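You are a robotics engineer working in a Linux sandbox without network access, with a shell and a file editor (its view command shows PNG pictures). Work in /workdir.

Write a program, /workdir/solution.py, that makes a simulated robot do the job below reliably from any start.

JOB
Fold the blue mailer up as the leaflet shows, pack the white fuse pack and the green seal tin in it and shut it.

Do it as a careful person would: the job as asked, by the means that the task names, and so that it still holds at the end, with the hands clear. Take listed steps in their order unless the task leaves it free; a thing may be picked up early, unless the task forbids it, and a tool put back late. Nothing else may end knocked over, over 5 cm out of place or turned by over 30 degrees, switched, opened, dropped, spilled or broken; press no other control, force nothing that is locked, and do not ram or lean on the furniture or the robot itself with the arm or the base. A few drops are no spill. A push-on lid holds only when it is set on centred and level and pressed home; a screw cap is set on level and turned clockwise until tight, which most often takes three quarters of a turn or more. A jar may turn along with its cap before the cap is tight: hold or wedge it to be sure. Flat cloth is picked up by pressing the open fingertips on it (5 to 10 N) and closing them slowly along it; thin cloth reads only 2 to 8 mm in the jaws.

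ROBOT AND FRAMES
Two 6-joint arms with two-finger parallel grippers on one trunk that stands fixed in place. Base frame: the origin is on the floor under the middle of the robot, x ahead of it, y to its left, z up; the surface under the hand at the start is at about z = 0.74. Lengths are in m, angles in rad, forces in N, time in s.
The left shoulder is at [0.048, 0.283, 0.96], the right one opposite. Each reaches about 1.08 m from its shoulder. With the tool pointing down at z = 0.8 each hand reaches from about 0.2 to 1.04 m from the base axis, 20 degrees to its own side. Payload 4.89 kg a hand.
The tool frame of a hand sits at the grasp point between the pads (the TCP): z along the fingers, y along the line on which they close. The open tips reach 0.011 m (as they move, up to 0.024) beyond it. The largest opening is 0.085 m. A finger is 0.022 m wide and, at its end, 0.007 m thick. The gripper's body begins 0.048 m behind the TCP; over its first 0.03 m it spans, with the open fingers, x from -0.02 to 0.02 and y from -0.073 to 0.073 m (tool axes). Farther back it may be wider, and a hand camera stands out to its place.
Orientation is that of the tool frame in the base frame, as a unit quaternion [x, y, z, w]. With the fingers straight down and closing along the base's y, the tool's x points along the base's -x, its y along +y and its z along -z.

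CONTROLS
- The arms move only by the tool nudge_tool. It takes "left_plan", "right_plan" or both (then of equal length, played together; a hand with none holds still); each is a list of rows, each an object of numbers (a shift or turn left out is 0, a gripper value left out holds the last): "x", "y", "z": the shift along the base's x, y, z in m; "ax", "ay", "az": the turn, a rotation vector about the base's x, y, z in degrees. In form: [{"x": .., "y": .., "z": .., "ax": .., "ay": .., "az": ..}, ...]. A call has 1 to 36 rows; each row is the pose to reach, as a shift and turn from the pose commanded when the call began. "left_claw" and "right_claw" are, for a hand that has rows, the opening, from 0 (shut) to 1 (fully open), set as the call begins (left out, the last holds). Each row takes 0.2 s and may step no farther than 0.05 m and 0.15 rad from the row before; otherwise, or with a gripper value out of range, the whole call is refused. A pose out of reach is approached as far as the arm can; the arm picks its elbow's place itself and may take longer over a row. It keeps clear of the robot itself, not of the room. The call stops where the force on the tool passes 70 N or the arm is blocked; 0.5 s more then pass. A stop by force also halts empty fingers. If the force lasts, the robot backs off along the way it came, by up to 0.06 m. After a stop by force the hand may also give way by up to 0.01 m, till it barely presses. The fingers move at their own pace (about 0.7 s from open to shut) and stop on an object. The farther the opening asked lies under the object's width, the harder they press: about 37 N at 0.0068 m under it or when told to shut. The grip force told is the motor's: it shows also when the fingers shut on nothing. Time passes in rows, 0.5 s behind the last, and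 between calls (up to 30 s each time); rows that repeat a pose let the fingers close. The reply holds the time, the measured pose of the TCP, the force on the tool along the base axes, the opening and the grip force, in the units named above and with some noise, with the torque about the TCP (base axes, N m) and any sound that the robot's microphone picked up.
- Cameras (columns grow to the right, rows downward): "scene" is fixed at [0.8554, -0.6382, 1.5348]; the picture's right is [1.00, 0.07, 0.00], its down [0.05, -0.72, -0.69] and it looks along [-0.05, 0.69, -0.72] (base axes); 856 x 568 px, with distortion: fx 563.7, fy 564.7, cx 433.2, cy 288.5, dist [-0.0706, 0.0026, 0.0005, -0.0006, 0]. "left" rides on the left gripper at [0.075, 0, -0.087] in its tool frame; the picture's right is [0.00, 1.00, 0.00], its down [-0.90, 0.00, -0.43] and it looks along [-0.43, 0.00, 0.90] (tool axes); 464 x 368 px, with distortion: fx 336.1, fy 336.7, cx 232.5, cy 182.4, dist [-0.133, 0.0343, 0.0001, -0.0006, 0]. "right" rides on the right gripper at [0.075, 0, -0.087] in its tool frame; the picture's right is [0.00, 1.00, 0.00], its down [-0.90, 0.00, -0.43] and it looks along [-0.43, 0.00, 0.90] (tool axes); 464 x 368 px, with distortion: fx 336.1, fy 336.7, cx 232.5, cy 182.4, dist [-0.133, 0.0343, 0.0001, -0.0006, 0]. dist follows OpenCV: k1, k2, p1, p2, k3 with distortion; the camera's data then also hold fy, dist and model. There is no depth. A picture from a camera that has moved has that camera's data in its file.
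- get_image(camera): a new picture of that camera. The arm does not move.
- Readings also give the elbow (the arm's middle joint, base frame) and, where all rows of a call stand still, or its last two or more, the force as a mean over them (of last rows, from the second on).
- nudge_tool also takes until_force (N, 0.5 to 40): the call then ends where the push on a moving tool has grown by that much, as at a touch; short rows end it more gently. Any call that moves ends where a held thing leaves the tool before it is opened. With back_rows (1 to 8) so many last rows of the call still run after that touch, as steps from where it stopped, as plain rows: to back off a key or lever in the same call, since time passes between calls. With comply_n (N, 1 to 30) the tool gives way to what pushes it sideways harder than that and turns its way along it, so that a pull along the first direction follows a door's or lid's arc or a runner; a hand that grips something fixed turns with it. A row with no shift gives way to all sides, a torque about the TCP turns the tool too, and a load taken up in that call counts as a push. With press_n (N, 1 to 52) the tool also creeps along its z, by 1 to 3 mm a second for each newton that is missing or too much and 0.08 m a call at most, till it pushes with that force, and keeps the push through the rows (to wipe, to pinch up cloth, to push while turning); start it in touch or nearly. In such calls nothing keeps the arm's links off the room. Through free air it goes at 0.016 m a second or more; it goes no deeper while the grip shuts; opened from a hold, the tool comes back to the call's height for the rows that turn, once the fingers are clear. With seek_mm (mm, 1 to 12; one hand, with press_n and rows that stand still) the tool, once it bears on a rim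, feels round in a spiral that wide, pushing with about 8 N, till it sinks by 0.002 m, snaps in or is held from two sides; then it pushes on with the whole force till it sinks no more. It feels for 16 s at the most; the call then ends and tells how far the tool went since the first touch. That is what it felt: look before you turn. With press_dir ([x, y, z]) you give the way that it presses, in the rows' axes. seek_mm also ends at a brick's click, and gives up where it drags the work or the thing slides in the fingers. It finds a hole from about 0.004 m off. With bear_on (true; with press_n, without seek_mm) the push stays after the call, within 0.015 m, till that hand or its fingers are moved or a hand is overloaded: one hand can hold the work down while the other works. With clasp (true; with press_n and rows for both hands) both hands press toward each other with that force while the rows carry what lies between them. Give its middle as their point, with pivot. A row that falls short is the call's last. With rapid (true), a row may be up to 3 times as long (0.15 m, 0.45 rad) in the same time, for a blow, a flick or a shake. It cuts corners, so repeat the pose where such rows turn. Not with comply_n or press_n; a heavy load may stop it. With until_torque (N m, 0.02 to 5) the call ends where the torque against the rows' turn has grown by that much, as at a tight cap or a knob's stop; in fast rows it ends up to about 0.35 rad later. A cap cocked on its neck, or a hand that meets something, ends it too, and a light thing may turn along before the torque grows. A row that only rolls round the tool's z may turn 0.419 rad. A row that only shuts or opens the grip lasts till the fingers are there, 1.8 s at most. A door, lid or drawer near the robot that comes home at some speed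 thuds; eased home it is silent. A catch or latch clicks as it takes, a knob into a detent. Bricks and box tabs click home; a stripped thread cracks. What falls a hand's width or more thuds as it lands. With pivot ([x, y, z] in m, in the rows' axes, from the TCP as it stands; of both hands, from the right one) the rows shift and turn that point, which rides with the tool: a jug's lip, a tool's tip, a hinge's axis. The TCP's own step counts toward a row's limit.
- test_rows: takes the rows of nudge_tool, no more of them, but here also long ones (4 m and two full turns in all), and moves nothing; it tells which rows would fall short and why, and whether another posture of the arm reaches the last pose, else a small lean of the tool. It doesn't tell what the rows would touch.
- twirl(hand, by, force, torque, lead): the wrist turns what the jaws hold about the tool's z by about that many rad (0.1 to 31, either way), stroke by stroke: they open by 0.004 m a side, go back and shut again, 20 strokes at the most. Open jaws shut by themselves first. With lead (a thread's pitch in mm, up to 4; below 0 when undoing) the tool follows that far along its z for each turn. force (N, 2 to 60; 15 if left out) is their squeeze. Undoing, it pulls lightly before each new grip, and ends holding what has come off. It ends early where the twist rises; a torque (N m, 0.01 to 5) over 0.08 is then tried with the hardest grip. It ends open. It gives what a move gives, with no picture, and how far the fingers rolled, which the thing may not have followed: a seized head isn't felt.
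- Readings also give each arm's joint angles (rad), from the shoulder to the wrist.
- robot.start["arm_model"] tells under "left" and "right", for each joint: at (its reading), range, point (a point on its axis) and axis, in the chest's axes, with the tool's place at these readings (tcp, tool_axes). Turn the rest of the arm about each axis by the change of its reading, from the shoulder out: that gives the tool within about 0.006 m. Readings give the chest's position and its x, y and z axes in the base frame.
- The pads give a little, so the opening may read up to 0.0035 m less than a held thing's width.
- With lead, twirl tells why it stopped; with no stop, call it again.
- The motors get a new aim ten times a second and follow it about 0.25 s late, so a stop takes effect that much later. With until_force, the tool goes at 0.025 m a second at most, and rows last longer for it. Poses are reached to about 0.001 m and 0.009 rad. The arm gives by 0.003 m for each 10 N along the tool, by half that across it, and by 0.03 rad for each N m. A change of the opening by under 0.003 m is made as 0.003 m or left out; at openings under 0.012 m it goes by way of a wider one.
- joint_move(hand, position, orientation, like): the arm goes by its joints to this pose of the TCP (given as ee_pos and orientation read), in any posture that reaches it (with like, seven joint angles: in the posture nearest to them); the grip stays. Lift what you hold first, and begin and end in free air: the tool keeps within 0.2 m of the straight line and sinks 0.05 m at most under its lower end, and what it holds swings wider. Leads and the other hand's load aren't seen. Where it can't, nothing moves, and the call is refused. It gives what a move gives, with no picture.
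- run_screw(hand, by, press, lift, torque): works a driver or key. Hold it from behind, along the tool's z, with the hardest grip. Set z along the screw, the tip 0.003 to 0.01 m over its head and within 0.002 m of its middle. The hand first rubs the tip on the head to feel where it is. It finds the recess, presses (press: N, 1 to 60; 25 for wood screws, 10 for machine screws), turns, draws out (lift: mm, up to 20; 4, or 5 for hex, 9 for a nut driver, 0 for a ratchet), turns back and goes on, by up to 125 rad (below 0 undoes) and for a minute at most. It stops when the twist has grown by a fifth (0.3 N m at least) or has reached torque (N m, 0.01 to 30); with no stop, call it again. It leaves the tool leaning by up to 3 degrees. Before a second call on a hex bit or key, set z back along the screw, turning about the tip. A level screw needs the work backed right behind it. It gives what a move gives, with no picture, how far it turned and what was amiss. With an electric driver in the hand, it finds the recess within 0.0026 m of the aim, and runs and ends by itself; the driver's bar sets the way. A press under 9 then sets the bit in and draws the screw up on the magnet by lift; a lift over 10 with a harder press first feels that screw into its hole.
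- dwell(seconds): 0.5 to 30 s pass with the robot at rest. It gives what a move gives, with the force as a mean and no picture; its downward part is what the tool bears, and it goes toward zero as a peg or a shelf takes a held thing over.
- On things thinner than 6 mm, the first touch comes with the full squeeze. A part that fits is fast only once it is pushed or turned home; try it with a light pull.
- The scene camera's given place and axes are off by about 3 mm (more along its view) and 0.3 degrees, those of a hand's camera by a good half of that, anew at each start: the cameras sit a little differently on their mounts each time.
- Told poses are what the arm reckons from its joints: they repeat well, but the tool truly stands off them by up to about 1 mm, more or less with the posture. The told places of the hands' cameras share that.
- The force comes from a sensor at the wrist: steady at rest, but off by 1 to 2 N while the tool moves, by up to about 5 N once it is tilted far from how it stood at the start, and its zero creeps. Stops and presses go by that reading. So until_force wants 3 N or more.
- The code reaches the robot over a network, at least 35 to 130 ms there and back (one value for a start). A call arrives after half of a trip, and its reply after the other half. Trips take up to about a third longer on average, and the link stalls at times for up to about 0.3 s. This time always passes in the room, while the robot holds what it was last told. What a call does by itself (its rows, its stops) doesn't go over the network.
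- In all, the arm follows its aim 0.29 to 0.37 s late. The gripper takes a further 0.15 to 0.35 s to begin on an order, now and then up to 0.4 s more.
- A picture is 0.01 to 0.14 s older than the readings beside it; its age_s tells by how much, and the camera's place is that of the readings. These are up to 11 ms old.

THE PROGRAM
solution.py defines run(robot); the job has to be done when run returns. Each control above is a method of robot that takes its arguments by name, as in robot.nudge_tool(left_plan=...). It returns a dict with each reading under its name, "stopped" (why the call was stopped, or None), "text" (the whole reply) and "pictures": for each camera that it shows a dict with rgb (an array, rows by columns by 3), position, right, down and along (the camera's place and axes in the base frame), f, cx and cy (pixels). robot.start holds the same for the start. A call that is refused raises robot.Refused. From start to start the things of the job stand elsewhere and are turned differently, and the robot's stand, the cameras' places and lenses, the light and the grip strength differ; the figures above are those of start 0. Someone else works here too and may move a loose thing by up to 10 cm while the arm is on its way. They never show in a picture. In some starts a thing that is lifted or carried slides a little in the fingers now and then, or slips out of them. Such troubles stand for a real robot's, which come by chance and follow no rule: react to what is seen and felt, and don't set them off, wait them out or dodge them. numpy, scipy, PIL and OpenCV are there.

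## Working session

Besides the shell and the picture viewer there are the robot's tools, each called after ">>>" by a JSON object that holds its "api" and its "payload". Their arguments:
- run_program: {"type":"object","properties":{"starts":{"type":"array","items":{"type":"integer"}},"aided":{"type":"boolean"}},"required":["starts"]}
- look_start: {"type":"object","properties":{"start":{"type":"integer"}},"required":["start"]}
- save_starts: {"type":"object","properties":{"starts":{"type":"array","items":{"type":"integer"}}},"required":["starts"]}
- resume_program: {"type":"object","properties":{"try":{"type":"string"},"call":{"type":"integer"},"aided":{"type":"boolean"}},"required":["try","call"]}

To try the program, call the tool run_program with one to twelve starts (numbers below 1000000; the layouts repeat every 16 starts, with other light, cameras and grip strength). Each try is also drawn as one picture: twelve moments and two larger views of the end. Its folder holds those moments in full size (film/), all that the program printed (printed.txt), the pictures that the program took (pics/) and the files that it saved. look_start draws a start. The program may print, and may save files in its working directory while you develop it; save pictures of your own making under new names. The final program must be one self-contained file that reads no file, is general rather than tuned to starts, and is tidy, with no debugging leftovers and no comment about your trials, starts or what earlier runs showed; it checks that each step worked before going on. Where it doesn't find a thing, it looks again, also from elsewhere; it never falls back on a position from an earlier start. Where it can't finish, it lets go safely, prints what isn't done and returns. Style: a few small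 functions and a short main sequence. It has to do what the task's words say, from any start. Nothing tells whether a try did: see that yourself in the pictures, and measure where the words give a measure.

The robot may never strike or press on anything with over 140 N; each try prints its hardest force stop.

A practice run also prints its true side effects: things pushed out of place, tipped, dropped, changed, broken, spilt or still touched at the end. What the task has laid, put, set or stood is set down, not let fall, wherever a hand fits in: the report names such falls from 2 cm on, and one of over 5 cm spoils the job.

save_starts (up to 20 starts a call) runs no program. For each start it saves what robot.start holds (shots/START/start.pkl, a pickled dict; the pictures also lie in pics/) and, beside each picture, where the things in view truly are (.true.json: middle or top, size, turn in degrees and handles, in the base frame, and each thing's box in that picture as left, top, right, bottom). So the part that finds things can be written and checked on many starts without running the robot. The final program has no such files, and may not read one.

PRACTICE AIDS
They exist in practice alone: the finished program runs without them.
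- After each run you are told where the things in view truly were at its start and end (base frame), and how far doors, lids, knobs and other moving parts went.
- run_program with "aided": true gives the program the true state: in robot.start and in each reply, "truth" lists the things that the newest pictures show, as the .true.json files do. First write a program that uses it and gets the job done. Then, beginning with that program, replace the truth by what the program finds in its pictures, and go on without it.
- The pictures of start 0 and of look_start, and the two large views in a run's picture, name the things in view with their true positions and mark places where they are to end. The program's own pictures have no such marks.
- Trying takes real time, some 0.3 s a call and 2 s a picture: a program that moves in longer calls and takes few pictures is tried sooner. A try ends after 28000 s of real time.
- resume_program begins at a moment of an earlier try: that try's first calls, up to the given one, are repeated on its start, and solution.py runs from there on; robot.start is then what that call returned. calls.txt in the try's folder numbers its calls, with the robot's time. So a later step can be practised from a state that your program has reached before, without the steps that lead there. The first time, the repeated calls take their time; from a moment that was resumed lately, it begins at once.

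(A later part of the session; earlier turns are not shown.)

>>> {"api": "run_program", "payload": {"starts": [80,81,82,83,84,85,86,87], "aided": false}}

```text
start 80: the program ran to its end; ended at 836 s after 416 calls; force stops 0; side effects: none; picture: runs/071_start80/film.png
truly, at the start (base frame, m): blue mailer middle [0.848, 0.099, 0.741], turned 125.0 degrees; white fuse pack middle [0.86, 0.373, 0.749], turned 157.0 degrees; blue mailer inside top [0.844, 0.097, 0.743], turned 125.0 degrees; green seal tin middle [0.828, -0.282, 0.749], turned -148.0 degrees; blue mailer right inner wall middle [0.735, 0.263, 0.741], turned to 0.0 degrees (shut 90.0, open 0.0); blue mailer right wall top middle [0.754, 0.235, 0.741], turned to 0.0 degrees (shut 90.0, open 0.0); blue mailer right outer wall middle [0.774, 0.206, 0.741], turned to -0.0 degrees (shut 90.0, open 0.0); blue mailer right back ear middle [0.706, 0.148, 0.741], turned to 0.0 degrees (shut 90.0, open 0.0); blue mailer right front ear middle [0.853, 0.249, 0.741], turned to -0.0 degrees (shut 90.0, open 0.0); blue mailer right lid wing middle [0.637, 0.088, 0.741], turned to 0.0 degrees (shut 90.0, open 0.0); blue mailer tuck flap middle [0.63, -0.051, 0.741], turned to -0.0 degrees (shut 90.0, open 0.0); blue mailer left lid wing middle [0.762, -0.094, 0.741], turned to 0.0 degrees (shut 90.0, open 0.0); blue mailer back wall middle [0.773, 0.047, 0.741], turned to -0.0 degrees (shut 90.0, open 0.0); blue mailer lid middle [0.7, -0.003, 0.741], turned to -0.0 degrees (shut 90.0, open 0.0); blue mailer front wall middle [0.922, 0.15, 0.741], turned to 0.0 degrees (shut 90.0, open 0.0); blue mailer left back ear middle [0.843, -0.052, 0.741], turned to 0.0 degrees (shut 90.0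, open 0.0)
truly, at the end (base frame, m): blue mailer left wall top middle [0.735, 0.095, 0.805], turned to 88.7 degrees (shut 90.0, open 0.0); blue mailer right wall top middle [0.732, -0.095, 0.805], turned to 84.8 degrees (shut 90.0, open 0.0); blue mailer left lid wing middle [0.736, 0.087, 0.779], turned to 89.1 degrees (shut 90.0, open 0.0); blue mailer right lid wing middle [0.733, -0.087, 0.779], turned to 89.1 degrees (shut 90.0, open 0.0); blue mailer left outer wall middle [0.735, 0.098, 0.773], turned to 89.6 degrees (shut 90.0, open 0.0); blue mailer right outer wall middle [0.732, -0.099, 0.773], turned to 89.6 degrees (shut 90.0, open 0.0); blue mailer left inner wall middle [0.735, 0.091, 0.774], turned to 90.7 degrees (shut 90.0, open 0.0); blue mailer right inner wall middle [0.732, -0.091, 0.774], turned to 94.5 degrees (shut 90.0, open 0.0); blue mailer lid middle [0.734, 0.0, 0.802], turned to 91.2 degrees (shut 90.0, open 0.0); blue mailer front wall middle [0.674, 0.001, 0.773], turned to 89.3 degrees (shut 90.0, open 0.0); blue mailer tuck flap middle [0.677, 0.001, 0.772], turned to 88.4 degrees (shut 90.0, open 0.0); blue mailer back wall middle [0.792, -0.001, 0.773], turned to 91.1 degrees (shut 90.0, open 0.0)
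truly, parts that move: blue mailer right inner wall turns from 90 (shut) to 0 (open) degrees: 0 at the start, 0 to 109.9 on the way, 94.5 at the end; blue mailer right wall top turns from 90 (shut) to 0 (open) degrees: 0 at the start, -0.6 to 99.4 on the way, 84.8 at the end; blue mailer right outer wall turns from 90 (shut) to 0 (open) degrees: -0 at the start, -0 to 90.4 on the way, 89.6 at the end; blue mailer right back ear turns from 90 (shut) to 0 (open) degrees: 0 at the start, -38.9 to 158.5 on the way, 89.5 at the end; blue mailer right front ear turns from 90 (shut) to 0 (open) degrees: -0 at the start, -39.1 to 156.1 on the way, 89.5 at the end; blue mailer right lid wing turns from 90 (shut) to 0 (open) degrees: 0 at the start, -7.8 to 150.3 on the way, 89.1 at the end; blue mailer tuck flap turns from 90 (shut) to 0 (open) degrees: -0 at the start, -0 to 116.4 on the way, 88.4 at the end; blue mailer left lid wing turns from 90 (shut) to 0 (open) degrees: 0 at the start, 0 to 151 on the way, 89.1 at the end
The mailer is folded, packed and shut.

start 81: the program ran to its end; ended at 829 s after 427 calls; force stops 0; side effects: none; picture: runs/071_start81/film.png
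truly, at the start (base frame, m): blue mailer middle [0.876, -0.017, 0.741], turned 71.0 degrees; white fuse pack middle [0.774, 0.336, 0.749], turned 82.0 degrees; blue mailer inside top [0.872, -0.016, 0.743], turned 71.0 degrees; green seal tin middle [0.655, -0.207, 0.749], turned 48.0 degrees; blue mailer right lid wing middle [0.74, 0.145, 0.741], turned to 0.0 degrees (shut 90.0, open 0.0); blue mailer left inner wall middle [0.812, -0.206, 0.741], turned to 0.0 degrees (shut 90.0, open 0.0); blue mailer left wall top middle [0.823, -0.174, 0.741], turned to 0.0 degrees (shut 90.0, open 0.0); blue mailer tuck flap middle [0.625, 0.067, 0.741], turned to -0.0 degrees (shut 90.0, open 0.0); blue mailer left back ear middle [0.753, -0.104, 0.741], turned to 0.0 degrees (shut 90.0, open 0.0); blue mailer left lid wing middle [0.67, -0.065, 0.741], turned to 0.0 degrees (shut 90.0, open 0.0); blue mailer left outer wall middle [0.834, -0.141, 0.741], turned to -0.0 degrees (shut 90.0, open 0.0); blue mailer right back ear middle [0.83, 0.126, 0.741], turned to 0.0 degrees (shut 90.0, open 0.0); blue mailer lid middle [0.706, 0.04, 0.741], turned to -0.0 degrees (shut 90.0, open 0.0)
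truly, at the end (base frame, m): blue mailer left wall top middle [0.715, 0.095, 0.805], turned to 89.1 degrees (shut 90.0, open 0.0); blue mailer right wall top middle [0.715, -0.096, 0.805], turned to 88.3 degrees (shut 90.0, open 0.0); blue mailer left lid wing middle [0.715, 0.087, 0.779], turned to 89.1 degrees (shut 90.0, open 0.0); blue mailer left outer wall middle [0.715, 0.098, 0.773], turned to 89.6 degrees (shut 90.0, open 0.0); blue mailer right lid wing middle [0.716, -0.088, 0.779], turned to 89.1 degrees (shut 90.0, open 0.0); blue mailer right outer wall middle [0.715, -0.099, 0.773], turned to 89.6 degrees (shut 90.0, open 0.0); blue mailer left inner wall middle [0.715, 0.091, 0.774], turned to 90.2 degrees (shut 90.0, open 0.0); blue mailer right inner wall middle [0.715, -0.092, 0.774], turned to 91.1 degrees (shut 90.0, open 0.0); blue mailer lid middle [0.715, -0.001, 0.802], turned to 91.3 degrees (shut 90.0, open 0.0); blue mailer front wall middle [0.655, -0.001, 0.773], turned to 89.4 degrees (shut 90.0, open 0.0); blue mailer tuck flap middle [0.658, -0.001, 0.772], turned to 88.3 degrees (shut 90.0, open 0.0); blue mailer back wall middle [0.773, -0.001, 0.773], turned to 91.0 degrees (shut 90.0, open 0.0)
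truly, parts that move: blue mailer right lid wing turns from 90 (shut) to 0 (open) degrees: 0 at the start, -7.6 to 149.3 on the way, 89.1 at the end; blue mailer left inner wall turns from 90 (shut) to 0 (open) degrees: 0 at the start, 0 to 109.3 on the way, 90.2 at the end; blue mailer left wall top turns from 90 (shut) to 0 (open) degrees: 0 at the start, 0 to 99.3 on the way, 89.1 at the end; blue mailer tuck flap turns from 90 (shut) to 0 (open) degrees: -0 at the start, -0 to 115.7 on the way, 88.3 at the end; blue mailer left back ear turns from 90 (shut) to 0 (open) degrees: 0 at the start, -31.5 to 155.8 on the way, 89.5 at the end; blue mailer left lid wing turns from 90 (shut) to 0 (open) degrees: 0 at the start, 0 to 150.5 on the way, 89.1 at the end; blue mailer left outer wall turns from 90 (shut) to 0 (open) degrees: -0 at the start, -0 to 90.4 on the way, 89.6 at the end; blue mailer right back ear turns from 90 (shut) to 0 (open) degrees: 0 at the start, -31.5 to 158.1 on the way, 89.5 at the end
The mailer is folded, packed and shut.

start 82: the program ran to its end; ended at 779 s after 386 calls; force stops 0; side effects: none; picture: runs/071_start82/film.png
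truly, at the start (base frame, m): blue mailer middle [0.76, 0.046, 0.741], turned -66.0 degrees; white fuse pack middle [0.774, 0.35, 0.749], turned 48.0 degrees; blue mailer inside top [0.764, 0.048, 0.743], turned -66.0 degrees; green seal tin middle [0.8, -0.289, 0.749], turned 148.0 degrees; blue mailer left front ear middle [0.629, 0.121, 0.741], turned to -0.0 degrees (shut 90.0, open 0.0); blue mailer left inner wall middle [0.679, 0.228, 0.741], turned to 0.0 degrees (shut 90.0, open 0.0); blue mailer left wall top middle [0.693, 0.197, 0.741], turned to 0.0 degrees (shut 90.0, open 0.0); blue mailer left outer wall middle [0.707, 0.165, 0.741], turned to -0.0 degrees (shut 90.0, open 0.0); blue mailer right front ear middle [0.728, -0.101, 0.741], turned to -0.0 degrees (shut 90.0, open 0.0); blue mailer front wall middle [0.678, 0.01, 0.741], turned to 0.0 degrees (shut 90.0, open 0.0); blue mailer left back ear middle [0.792, 0.194, 0.741], turned to 0.0 degrees (shut 90.0, open 0.0); blue mailer right wall top middle [0.827, -0.104, 0.741], turned to 0.0 degrees (shut 90.0, open 0.0); blue mailer right inner wall middle [0.841, -0.135, 0.741], turned to 0.0 degrees (shut 90.0, open 0.0); blue mailer right outer wall middle [0.813, -0.072, 0.741], turned to -0.0 degrees (shut 90.0, open 0.0); blue mailer back wall middle [0.843, 0.084, 0.741], turned to -0.0 degrees (shut 90.0, open 0.0)
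truly, at the end (base frame, m): blue mailer left wall top middle [0.73, 0.094, 0.805], turned to 86.0 degrees (shut 90.0, open 0.0); blue mailer right wall top middle [0.73, -0.096, 0.805], turned to 85.4 degrees (shut 90.0, open 0.0); blue mailer left lid wing middle [0.73, 0.086, 0.779], turned to 89.1 degrees (shut 90.0, open 0.0); blue mailer right lid wing middle [0.73, -0.089, 0.779], turned to 89.1 degrees (shut 90.0, open 0.0); blue mailer left outer wall middle [0.73, 0.097, 0.773], turned to 89.6 degrees (shut 90.0, open 0.0); blue mailer right outer wall middle [0.73, -0.1, 0.773], turned to 89.6 degrees (shut 90.0, open 0.0); blue mailer left inner wall middle [0.73, 0.09, 0.774], turned to 93.3 degrees (shut 90.0, open 0.0); blue mailer right inner wall middle [0.73, -0.093, 0.774], turned to 93.9 degrees (shut 90.0, open 0.0); blue mailer lid middle [0.73, -0.001, 0.802], turned to 90.9 degrees (shut 90.0, open 0.0); blue mailer front wall middle [0.67, -0.001, 0.773], turned to 89.2 degrees (shut 90.0, open 0.0); blue mailer tuck flap middle [0.673, -0.001, 0.772], turned to 88.7 degrees (shut 90.0, open 0.0); blue mailer back wall middle [0.788, -0.001, 0.773], turned to 91.2 degrees (shut 90.0, open 0.0)
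truly, parts that move: blue mailer left front ear turns from 90 (shut) to 0 (open) degrees: -0 at the start, -27.9 to 156.5 on the way, 89.5 at the end; blue mailer left inner wall turns from 90 (shut) to 0 (open) degrees: 0 at the start, 0 to 109.9 on the way, 93.3 at the end; blue mailer left wall top turns from 90 (shut) to 0 (open) degrees: 0 at the start, 0 to 99.5 on the way, 86 at the end; blue mailer left outer wall turns from 90 (shut) to 0 (open) degrees: -0 at the start, -0 to 90.4 on the way, 89.6 at the end; blue mailer right front ear turns from 90 (shut) to 0 (open) degrees: -0 at the start, -27.9 to 156.6 on the way, 89.5 at the end; blue mailer front wall turns from 90 (shut) to 0 (open) degrees: 0 at the start, -0.9 to 147 on the way, 89.2 at the end; blue mailer left back ear turns from 90 (shut) to 0 (open) degrees: 0 at the start, -36.3 to 155.9 on the way, 89.5 at the end; blue mailer right wall top turns from 90 (shut) to 0 (open) degrees: 0 at the start, 0 to 99.5 on the way, 85.4 at the end
The mailer is folded, packed and shut.

start 83: the program ran to its end; ended at 779 s after 376 calls; force stops 0; side effects: none; picture: runs/071_start83/film.png
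truly, at the start (base frame, m): blue mailer middle [0.762, -0.128, 0.741], turned -49.0 degrees; white fuse pack middle [0.778, 0.302, 0.749], turned 98.0 degrees; blue mailer inside top [0.765, -0.125, 0.743], turned -49.0 degrees; green seal tin middle [0.804, -0.399, 0.749], turned -124.0 degrees; blue mailer left inner wall middle [0.631, 0.022, 0.741], turned to 0.0 degrees (shut 90.0, open 0.0); blue mailer left back ear middle [0.749, 0.022, 0.741], turned to 0.0 degrees (shut 90.0, open 0.0); blue mailer left lid wing middle [0.825, 0.074, 0.741], turned to 0.0 degrees (shut 90.0, open 0.0); blue mailer left wall top middle [0.653, -0.004, 0.741], turned to 0.0 degrees (shut 90.0, open 0.0); blue mailer left outer wall middle [0.676, -0.03, 0.741], turned to -0.0 degrees (shut 90.0, open 0.0); blue mailer right front ear middle [0.775, -0.277, 0.741], turned to -0.0 degrees (shut 90.0, open 0.0); blue mailer front wall middle [0.694, -0.187, 0.741], turned to 0.0 degrees (shut 90.0, open 0.0); blue mailer lid middle [0.897, -0.009, 0.741], turned to -0.0 degrees (shut 90.0, open 0.0); blue mailer left front ear middle [0.615, -0.095, 0.741], turned to -0.0 degrees (shut 90.0, open 0.0); blue mailer back wall middle [0.83, -0.068, 0.741], turned to -0.0 degrees (shut 90.0, open 0.0); blue mailer right wall top middle [0.871, -0.251, 0.741], turned to 0.0 degrees (shut 90.0, open 0.0); blue mailer right outer wall middle [0.848, -0.225, 0.741], turned to -0.0 degrees (shut 90.0, open 0.0)
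truly, at the end (base frame, m): blue mailer left wall top middle [0.717, 0.094, 0.805], turned to 88.7 degrees (shut 90.0, open 0.0); blue mailer right wall top middle [0.718, -0.096, 0.805], turned to 89.9 degrees (shut 90.0, open 0.0); blue mailer left lid wing middle [0.718, 0.086, 0.779], turned to 89.1 degrees (shut 90.0, open 0.0); blue mailer right lid wing middle [0.718, -0.089, 0.779], turned to 89.0 degrees (shut 90.0, open 0.0); blue mailer left outer wall middle [0.717, 0.097, 0.773], turned to 89.6 degrees (shut 90.0, open 0.0); blue mailer right outer wall middle [0.718, -0.1, 0.773], turned to 89.6 degrees (shut 90.0, open 0.0); blue mailer left inner wall middle [0.717, 0.09, 0.774], turned to 90.7 degrees (shut 90.0, open 0.0); blue mailer right inner wall middle [0.717, -0.093, 0.774], turned to 89.5 degrees (shut 90.0, open 0.0); blue mailer lid middle [0.718, -0.001, 0.802], turned to 91.2 degrees (shut 90.0, open 0.0); blue mailer front wall middle [0.658, -0.001, 0.773], turned to 89.3 degrees (shut 90.0, open 0.0); blue mailer tuck flap middle [0.661, -0.001, 0.772], turned to 88.4 degrees (shut 90.0, open 0.0); blue mailer back wall middle [0.776, -0.001, 0.773], turned to 91.1 degrees (shut 90.0, open 0.0)
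truly, parts that move: blue mailer left inner wall turns from 90 (shut) to 0 (open) degrees: 0 at the start, 0 to 108.4 on the way, 90.7 at the end; blue mailer left back ear turns from 90 (shut) to 0 (open) degrees: 0 at the start, -29.5 to 157.8 on the way, 89.5 at the end; blue mailer left lid wing turns from 90 (shut) to 0 (open) degrees: 0 at the start, 0 to 150.4 on the way, 89.1 at the end; blue mailer left wall top turns from 90 (shut) to 0 (open) degrees: 0 at the start, 0 to 99.3 on the way, 88.7 at the end; blue mailer left outer wall turns from 90 (shut) to 0 (open) degrees: -0 at the start, -0 to 90.4 on the way, 89.6 at the end; blue mailer right front ear turns from 90 (shut) to 0 (open) degrees: -0 at the start, -41.5 to 155 on the way, 89.5 at the end; blue mailer front wall turns from 90 (shut) to 0 (open) degrees: 0 at the start, -1.1 to 150.2 on the way, 89.3 at the end; blue mailer lid turns from 90 (shut) to 0 (open) degrees: -0 at the start, -8.4 to 91.2 on the way, 91.2 at the end
The mailer is folded, packed and shut.

start 84: the program ran to its end; ended at 765 s after 379 calls; force stops 0; side effects: none; picture: runs/071_start84/film.png
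truly, at the start (base frame, m): blue mailer middle [0.727, 0.085, 0.741], turned -105.0 degrees; white fuse pack middle [0.962, 0.362, 0.749], turned -3.0 degrees; blue mailer inside top [0.73, 0.084, 0.743], turned -105.0 degrees; green seal tin middle [0.719, -0.257, 0.749], turned 127.0 degrees; blue mailer right inner wall middle [0.677, -0.108, 0.741], turned to 0.0 degrees (shut 90.0, open 0.0); blue mailer right front ear middle [0.61, -0.01, 0.741], turned to -0.0 degrees (shut 90.0, open 0.0); blue mailer right wall top middle [0.685, -0.075, 0.741], turned to 0.0 degrees (shut 90.0, open 0.0); blue mailer right outer wall middle [0.694, -0.041, 0.741], turned to -0.0 degrees (shut 90.0, open 0.0); blue mailer left front ear middle [0.671, 0.225, 0.741], turned to -0.0 degrees (shut 90.0, open 0.0); blue mailer right back ear middle [0.783, -0.055, 0.741], turned to 0.0 degrees (shut 90.0, open 0.0); blue mailer front wall middle [0.639, 0.107, 0.741], turned to 0.0 degrees (shut 90.0, open 0.0); blue mailer left wall top middle [0.768, 0.244, 0.741], turned to 0.0 degrees (shut 90.0, open 0.0); blue mailer left inner wall middle [0.776, 0.278, 0.741], turned to 0.0 degrees (shut 90.0, open 0.0); blue mailer left outer wall middle [0.759, 0.211, 0.741], turned to -0.0 degrees (shut 90.0, open 0.0)
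truly, at the end (base frame, m): blue mailer left wall top middle [0.713, 0.095, 0.805], turned to 83.9 degrees (shut 90.0, open 0.0); blue mailer right wall top middle [0.711, -0.095, 0.805], turned to 86.6 degrees (shut 90.0, open 0.0); blue mailer left lid wing middle [0.713, 0.087, 0.779], turned to 89.1 degrees (shut 90.0, open 0.0); blue mailer left outer wall middle [0.713, 0.098, 0.773], turned to 89.6 degrees (shut 90.0, open 0.0); blue mailer right lid wing middle [0.712, -0.088, 0.779], turned to 89.1 degrees (shut 90.0, open 0.0); blue mailer right outer wall middle [0.711, -0.099, 0.773], turned to 89.6 degrees (shut 90.0, open 0.0); blue mailer left inner wall middle [0.712, 0.091, 0.774], turned to 95.4 degrees (shut 90.0, open 0.0); blue mailer right inner wall middle [0.711, -0.092, 0.774], turned to 92.7 degrees (shut 90.0, open 0.0); blue mailer lid middle [0.712, 0.0, 0.802], turned to 91.1 degrees (shut 90.0, open 0.0); blue mailer front wall middle [0.653, 0.0, 0.773], turned to 89.2 degrees (shut 90.0, open 0.0); blue mailer tuck flap middle [0.656, 0.0, 0.772], turned to 88.4 degrees (shut 90.0, open 0.0); blue mailer back wall middle [0.77, -0.001, 0.773], turned to 91.1 degrees (shut 90.0, open 0.0)
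truly, parts that move: blue mailer right inner wall turns from 90 (shut) to 0 (open) degrees: 0 at the start, 0 to 109.2 on the way, 92.7 at the end; blue mailer right front ear turns from 90 (shut) to 0 (open) degrees: -0 at the start, -40.8 to 158.1 on the way, 89.5 at the end; blue mailer right wall top turns from 90 (shut) to 0 (open) degrees: 0 at the start, 0 to 99.5 on the way, 86.6 at the end; blue mailer right outer wall turns from 90 (shut) to 0 (open) degrees: -0 at the start, -0 to 90.4 on the way, 89.6 at the end; blue mailer left front ear turns from 90 (shut) to 0 (open) degrees: -0 at the start, -40.8 to 157.3 on the way, 89.5 at the end; blue mailer right back ear turns from 90 (shut) to 0 (open) degrees: 0 at the start, -30.3 to 157.8 on the way, 89.5 at the end; blue mailer front wall turns from 90 (shut) to 0 (open) degrees: 0 at the start, -0.9 to 150 on the way, 89.2 at the end; blue mailer left wall top turns from 90 (shut) to 0 (open) degrees: 0 at the start, 0 to 99.4 on the way, 83.9 at the end
The mailer is folded, packed and shut.

start 85: the program ran to its end; ended at 781 s after 372 calls; force stops 0; side effects: none; picture: runs/071_start85/film.png
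truly, at the start (base frame, m): blue mailer middle [0.772, -0.091, 0.741], turned -108.0 degrees; white fuse pack middle [0.659, 0.23, 0.749], turned -142.0 degrees; blue mailer inside top [0.776, -0.092, 0.743], turned -108.0 degrees; green seal tin middle [0.697, -0.495, 0.749], turned 142.0 degrees; blue mailer right inner wall middle [0.711, -0.28, 0.741], turned to 0.0 degrees (shut 90.0, open 0.0); blue mailer right wall top middle [0.722, -0.248, 0.741], turned to 0.0 degrees (shut 90.0, open 0.0); blue mailer right outer wall middle [0.732, -0.215, 0.741], turned to -0.0 degrees (shut 90.0, open 0.0); blue mailer right front ear middle [0.65, -0.179, 0.741], turned to -0.0 degrees (shut 90.0, open 0.0); blue mailer right back ear middle [0.82, -0.234, 0.741], turned to 0.0 degrees (shut 90.0, open 0.0); blue mailer left front ear middle [0.725, 0.052, 0.741], turned to -0.0 degrees (shut 90.0, open 0.0); blue mailer front wall middle [0.686, -0.063, 0.741], turned to 0.0 degrees (shut 90.0, open 0.0); blue mailer right lid wing middle [0.91, -0.251, 0.741], turned to 0.0 degrees (shut 90.0, open 0.0); blue mailer left wall top middle [0.823, 0.066, 0.741], turned to 0.0 degrees (shut 90.0, open 0.0); blue mailer left inner wall middle [0.833, 0.099, 0.741], turned to 0.0 degrees (shut 90.0, open 0.0); blue mailer left outer wall middle [0.812, 0.033, 0.741], turned to -0.0 degrees (shut 90.0, open 0.0); blue mailer back wall middle [0.858, -0.119, 0.741], turned to -0.0 degrees (shut 90.0, open 0.0)
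truly, at the end (base frame, m): blue mailer right wall top middle [0.713, -0.095, 0.805], turned to 88.0 degrees (shut 90.0, open 0.0); blue mailer left wall top middle [0.713, 0.095, 0.805], turned to 88.3 degrees (shut 90.0, open 0.0); blue mailer right lid wing middle [0.714, -0.087, 0.779], turned to 89.1 degrees (shut 90.0, open 0.0); blue mailer left lid wing middle [0.714, 0.087, 0.779], turned to 89.1 degrees (shut 90.0, open 0.0); blue mailer right outer wall middle [0.713, -0.099, 0.773], turned to 89.6 degrees (shut 90.0, open 0.0); blue mailer left outer wall middle [0.713, 0.099, 0.773], turned to 89.6 degrees (shut 90.0, open 0.0); blue mailer right inner wall middle [0.713, -0.091, 0.774], turned to 91.3 degrees (shut 90.0, open 0.0); blue mailer left inner wall middle [0.713, 0.091, 0.774], turned to 91.0 degrees (shut 90.0, open 0.0); blue mailer lid middle [0.713, 0.0, 0.802], turned to 91.1 degrees (shut 90.0, open 0.0); blue mailer front wall middle [0.654, 0.0, 0.773], turned to 89.2 degrees (shut 90.0, open 0.0); blue mailer tuck flap middle [0.657, 0.0, 0.772], turned to 88.5 degrees (shut 90.0, open 0.0); blue mailer back wall middle [0.771, 0.0, 0.773], turned to 91.2 degrees (shut 90.0, open 0.0)
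truly, parts that move: blue mailer right inner wall turns from 90 (shut) to 0 (open) degrees: 0 at the start, 0 to 108.3 on the way, 91.3 at the end; blue mailer right wall top turns from 90 (shut) to 0 (open) degrees: 0 at the start, -0.6 to 99.6 on the way, 88 at the end; blue mailer right outer wall turns from 90 (shut) to 0 (open) degrees: -0 at the start, -0 to 90.4 on the way, 89.6 at the end; blue mailer right front ear turns from 90 (shut) to 0 (open) degrees: -0 at the start, -34 to 156.8 on the way, 89.5 at the end; blue mailer right back ear turns from 90 (shut) to 0 (open) degrees: 0 at the start, -37.9 to 156.6 on the way, 89.5 at the end; blue mailer left front ear turns from 90 (shut) to 0 (open) degrees: -0 at the start, -34 to 156.8 on the way, 89.5 at the end; blue mailer front wall turns from 90 (shut) to 0 (open) degrees: 0 at the start, -0.7 to 148.4 on the way, 89.2 at the end; blue mailer right lid wing turns from 90 (shut) to 0 (open) degrees: 0 at the start, -7.9 to 148.2 on the way, 89.1 at the end
The mailer is folded, packed and shut.

start 86: the program ran to its end; ended at 852 s after 412 calls; force stops 0; side effects: none; picture: runs/071_start86/film.png
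truly, at the start (base frame, m): blue mailer middle [0.814, -0.127, 0.741], turned 140.0 degrees; white fuse pack middle [0.825, 0.283, 0.749], turned 8.0 degrees; blue mailer inside top [0.811, -0.13, 0.743], turned 140.0 degrees; green seal tin middle [0.652, -0.491, 0.749], turned 42.0 degrees; blue mailer tuck flap middle [0.643, -0.329, 0.741], turned to -0.0 degrees (shut 90.0, open 0.0); blue mailer lid middle [0.698, -0.264, 0.741], turned to -0.0 degrees (shut 90.0, open 0.0); blue mailer left lid wing middle [0.782, -0.336, 0.741], turned to 0.0 degrees (shut 90.0, open 0.0); blue mailer right lid wing middle [0.613, -0.193, 0.741], turned to 0.0 degrees (shut 90.0, open 0.0); blue mailer right inner wall middle [0.661, 0.002, 0.741], turned to 0.0 degrees (shut 90.0, open 0.0); blue mailer right wall top middle [0.688, -0.02, 0.741], turned to 0.0 degrees (shut 90.0, open 0.0); blue mailer back wall middle [0.755, -0.196, 0.741], turned to -0.0 degrees (shut 90.0, open 0.0); blue mailer right outer wall middle [0.714, -0.043, 0.741], turned to -0.0 degrees (shut 90.0, open 0.0); blue mailer left back ear middle [0.849, -0.273, 0.741], turned to 0.0 degrees (shut 90.0, open 0.0); blue mailer right back ear middle [0.663, -0.117, 0.741], turned to 0.0 degrees (shut 90.0, open 0.0); blue mailer right front ear middle [0.778, 0.02, 0.741], turned to -0.0 degrees (shut 90.0, open 0.0)
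truly, at the end (base frame, m): blue mailer right wall top middle [0.709, -0.095, 0.805], turned to 90.0 degrees (shut 90.0, open 0.0); blue mailer left wall top middle [0.713, 0.095, 0.805], turned to 85.0 degrees (shut 90.0, open 0.0); blue mailer right lid wing middle [0.71, -0.087, 0.779], turned to 89.0 degrees (shut 90.0, open 0.0); blue mailer left lid wing middle [0.713, 0.088, 0.779], turned to 89.1 degrees (shut 90.0, open 0.0); blue mailer right outer wall middle [0.709, -0.098, 0.773], turned to 89.6 degrees (shut 90.0, open 0.0); blue mailer left outer wall middle [0.713, 0.099, 0.773], turned to 89.6 degrees (shut 90.0, open 0.0); blue mailer right inner wall middle [0.709, -0.091, 0.774], turned to 89.4 degrees (shut 90.0, open 0.0); blue mailer left inner wall middle [0.712, 0.092, 0.774], turned to 94.3 degrees (shut 90.0, open 0.0); blue mailer lid middle [0.711, 0.0, 0.802], turned to 91.1 degrees (shut 90.0, open 0.0); blue mailer front wall middle [0.651, 0.001, 0.773], turned to 89.2 degrees (shut 90.0, open 0.0); blue mailer tuck flap middle [0.654, 0.001, 0.772], turned to 88.5 degrees (shut 90.0, open 0.0); blue mailer back wall middle [0.769, -0.001, 0.773], turned to 91.1 degrees (shut 90.0, open 0.0)
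truly, parts that move: blue mailer tuck flap turns from 90 (shut) to 0 (open) degrees: -0 at the start, -0 to 115.4 on the way, 88.5 at the end; blue mailer lid turns from 90 (shut) to 0 (open) degrees: -0 at the start, -13.6 to 91.1 on the way, 91.1 at the end; blue mailer left lid wing turns from 90 (shut) to 0 (open) degrees: 0 at the start, 0 to 149.3 on the way, 89.1 at the end; blue mailer right lid wing turns from 90 (shut) to 0 (open) degrees: 0 at the start, -7.6 to 150.5 on the way, 89 at the end; blue mailer right inner wall turns from 90 (shut) to 0 (open) degrees: 0 at the start, 0 to 108.7 on the way, 89.4 at the end; blue mailer right wall top turns from 90 (shut) to 0 (open) degrees: 0 at the start, -0.7 to 99.4 on the way, 90 at the end; blue mailer back wall turns from 90 (shut) to 0 (open) degrees: -0 at the start, -0.6 to 151.3 on the way, 91.1 at the end; blue mailer right outer wall turns from 90 (shut) to 0 (open) degrees: -0 at the start, -0 to 90.5 on the way, 89.6 at the end
The mailer is folded, packed and shut.

start 87: the program ran to its end; ended at 785 s after 374 calls; force stops 0; side effects: none; picture: runs/071_start87/film.png
truly, at the start (base frame, m): blue mailer middle [0.742, 0.028, 0.741], turned -112.0 degrees; white fuse pack middle [0.817, 0.351, 0.749], turned -121.0 degrees; blue mailer inside top [0.745, 0.026, 0.743], turned -112.0 degrees; green seal tin middle [0.814, -0.238, 0.749], turned 40.0 degrees; blue mailer right inner wall middle [0.666, -0.156, 0.741], turned to 0.0 degrees (shut 90.0, open 0.0); blue mailer right wall top middle [0.679, -0.125, 0.741], turned to 0.0 degrees (shut 90.0, open 0.0); blue mailer right outer wall middle [0.692, -0.093, 0.741], turned to -0.0 degrees (shut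 90.0, open 0.0); blue mailer right back ear middle [0.778, -0.118, 0.741], turned to 0.0 degrees (shut 90.0, open 0.0); blue mailer right front ear middle [0.613, -0.05, 0.741], turned to -0.0 degrees (shut 90.0, open 0.0); blue mailer right lid wing middle [0.866, -0.143, 0.741], turned to 0.0 degrees (shut 90.0, open 0.0); blue mailer back wall middle [0.825, -0.007, 0.741], turned to -0.0 degrees (shut 90.0, open 0.0); blue mailer front wall middle [0.658, 0.062, 0.741], turned to 0.0 degrees (shut 90.0, open 0.0); blue mailer left front ear middle [0.705, 0.174, 0.741], turned to -0.0 degrees (shut 90.0, open 0.0); blue mailer lid middle [0.907, -0.041, 0.741], turned to -0.0 degrees (shut 90.0, open 0.0); blue mailer left inner wall middle [0.817, 0.212, 0.741], turned to 0.0 degrees (shut 90.0, open 0.0); blue mailer left wall top middle [0.804, 0.18, 0.741], turned to 0.0 degrees (shut 90.0, open 0.0)
truly, at the end (base frame, m): blue mailer left wall top middle [0.721, 0.09, 0.805], turned to 88.6 degrees (shut 90.0, open 0.0); blue mailer right wall top middle [0.722, -0.1, 0.805], turned to 85.8 degrees (shut 90.0, open 0.0); blue mailer left lid wing middle [0.721, 0.083, 0.779], turned to 89.0 degrees (shut 90.0, open 0.0); blue mailer left outer wall middle [0.721, 0.094, 0.773], turned to 89.6 degrees (shut 90.0, open 0.0); blue mailer right lid wing middle [0.722, -0.092, 0.779], turned to 89.1 degrees (shut 90.0, open 0.0); blue mailer right outer wall middle [0.722, -0.103, 0.773], turned to 89.6 degrees (shut 90.0, open 0.0); blue mailer left inner wall middle [0.721, 0.087, 0.774], turned to 90.7 degrees (shut 90.0, open 0.0); blue mailer right inner wall middle [0.722, -0.096, 0.774], turned to 93.5 degrees (shut 90.0, open 0.0); blue mailer lid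 middle [0.722, -0.005, 0.802], turned to 90.9 degrees (shut 90.0, open 0.0); blue mailer front wall middle [0.662, -0.005, 0.773], turned to 89.2 degrees (shut 90.0, open 0.0); blue mailer tuck flap middle [0.665, -0.005, 0.772], turned to 88.7 degrees (shut 90.0, open 0.0); blue mailer back wall middle [0.78, -0.005, 0.773], turned to 91.2 degrees (shut 90.0, open 0.0)
truly, parts that move: blue mailer right inner wall turns from 90 (shut) to 0 (open) degrees: 0 at the start, 0 to 99.5 on the way, 93.5 at the end; blue mailer right wall top turns from 90 (shut) to 0 (open) degrees: 0 at the start, 0 to 99.3 on the way, 85.8 at the end; blue mailer right outer wall turns from 90 (shut) to 0 (open) degrees: -0 at the start, -0 to 90.3 on the way, 89.6 at the end; blue mailer right back ear turns from 90 (shut) to 0 (open) degrees: 0 at the start, -30.5 to 158.1 on the way, 89.5 at the end; blue mailer right front ear turns from 90 (shut) to 0 (open) degrees: -0 at the start, -39.4 to 155.7 on the way, 89.5 at the end; blue mailer right lid wing turns from 90 (shut) to 0 (open) degrees: 0 at the start, -7.8 to 149.9 on the way, 89.1 at the end; blue mailer back wall turns from 90 (shut) to 0 (open) degrees: -0 at the start, -0.6 to 147.6 on the way, 91.2 at the end; blue mailer front wall turns from 90 (shut) to 0 (open) degrees: 0 at the start, -0.9 to 149.6 on the way, 89.2 at the end
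The mailer is folded, packed and shut.
```

```bash
cd /workdir && cmp solution.py /tmp/final_071.py && cmp solution.py runs/071_start80/solution.py && echo "same file as run 071"; ls runs | tail -3
```

```text
same file as run 071
071_start85
071_start86
071_start87
```

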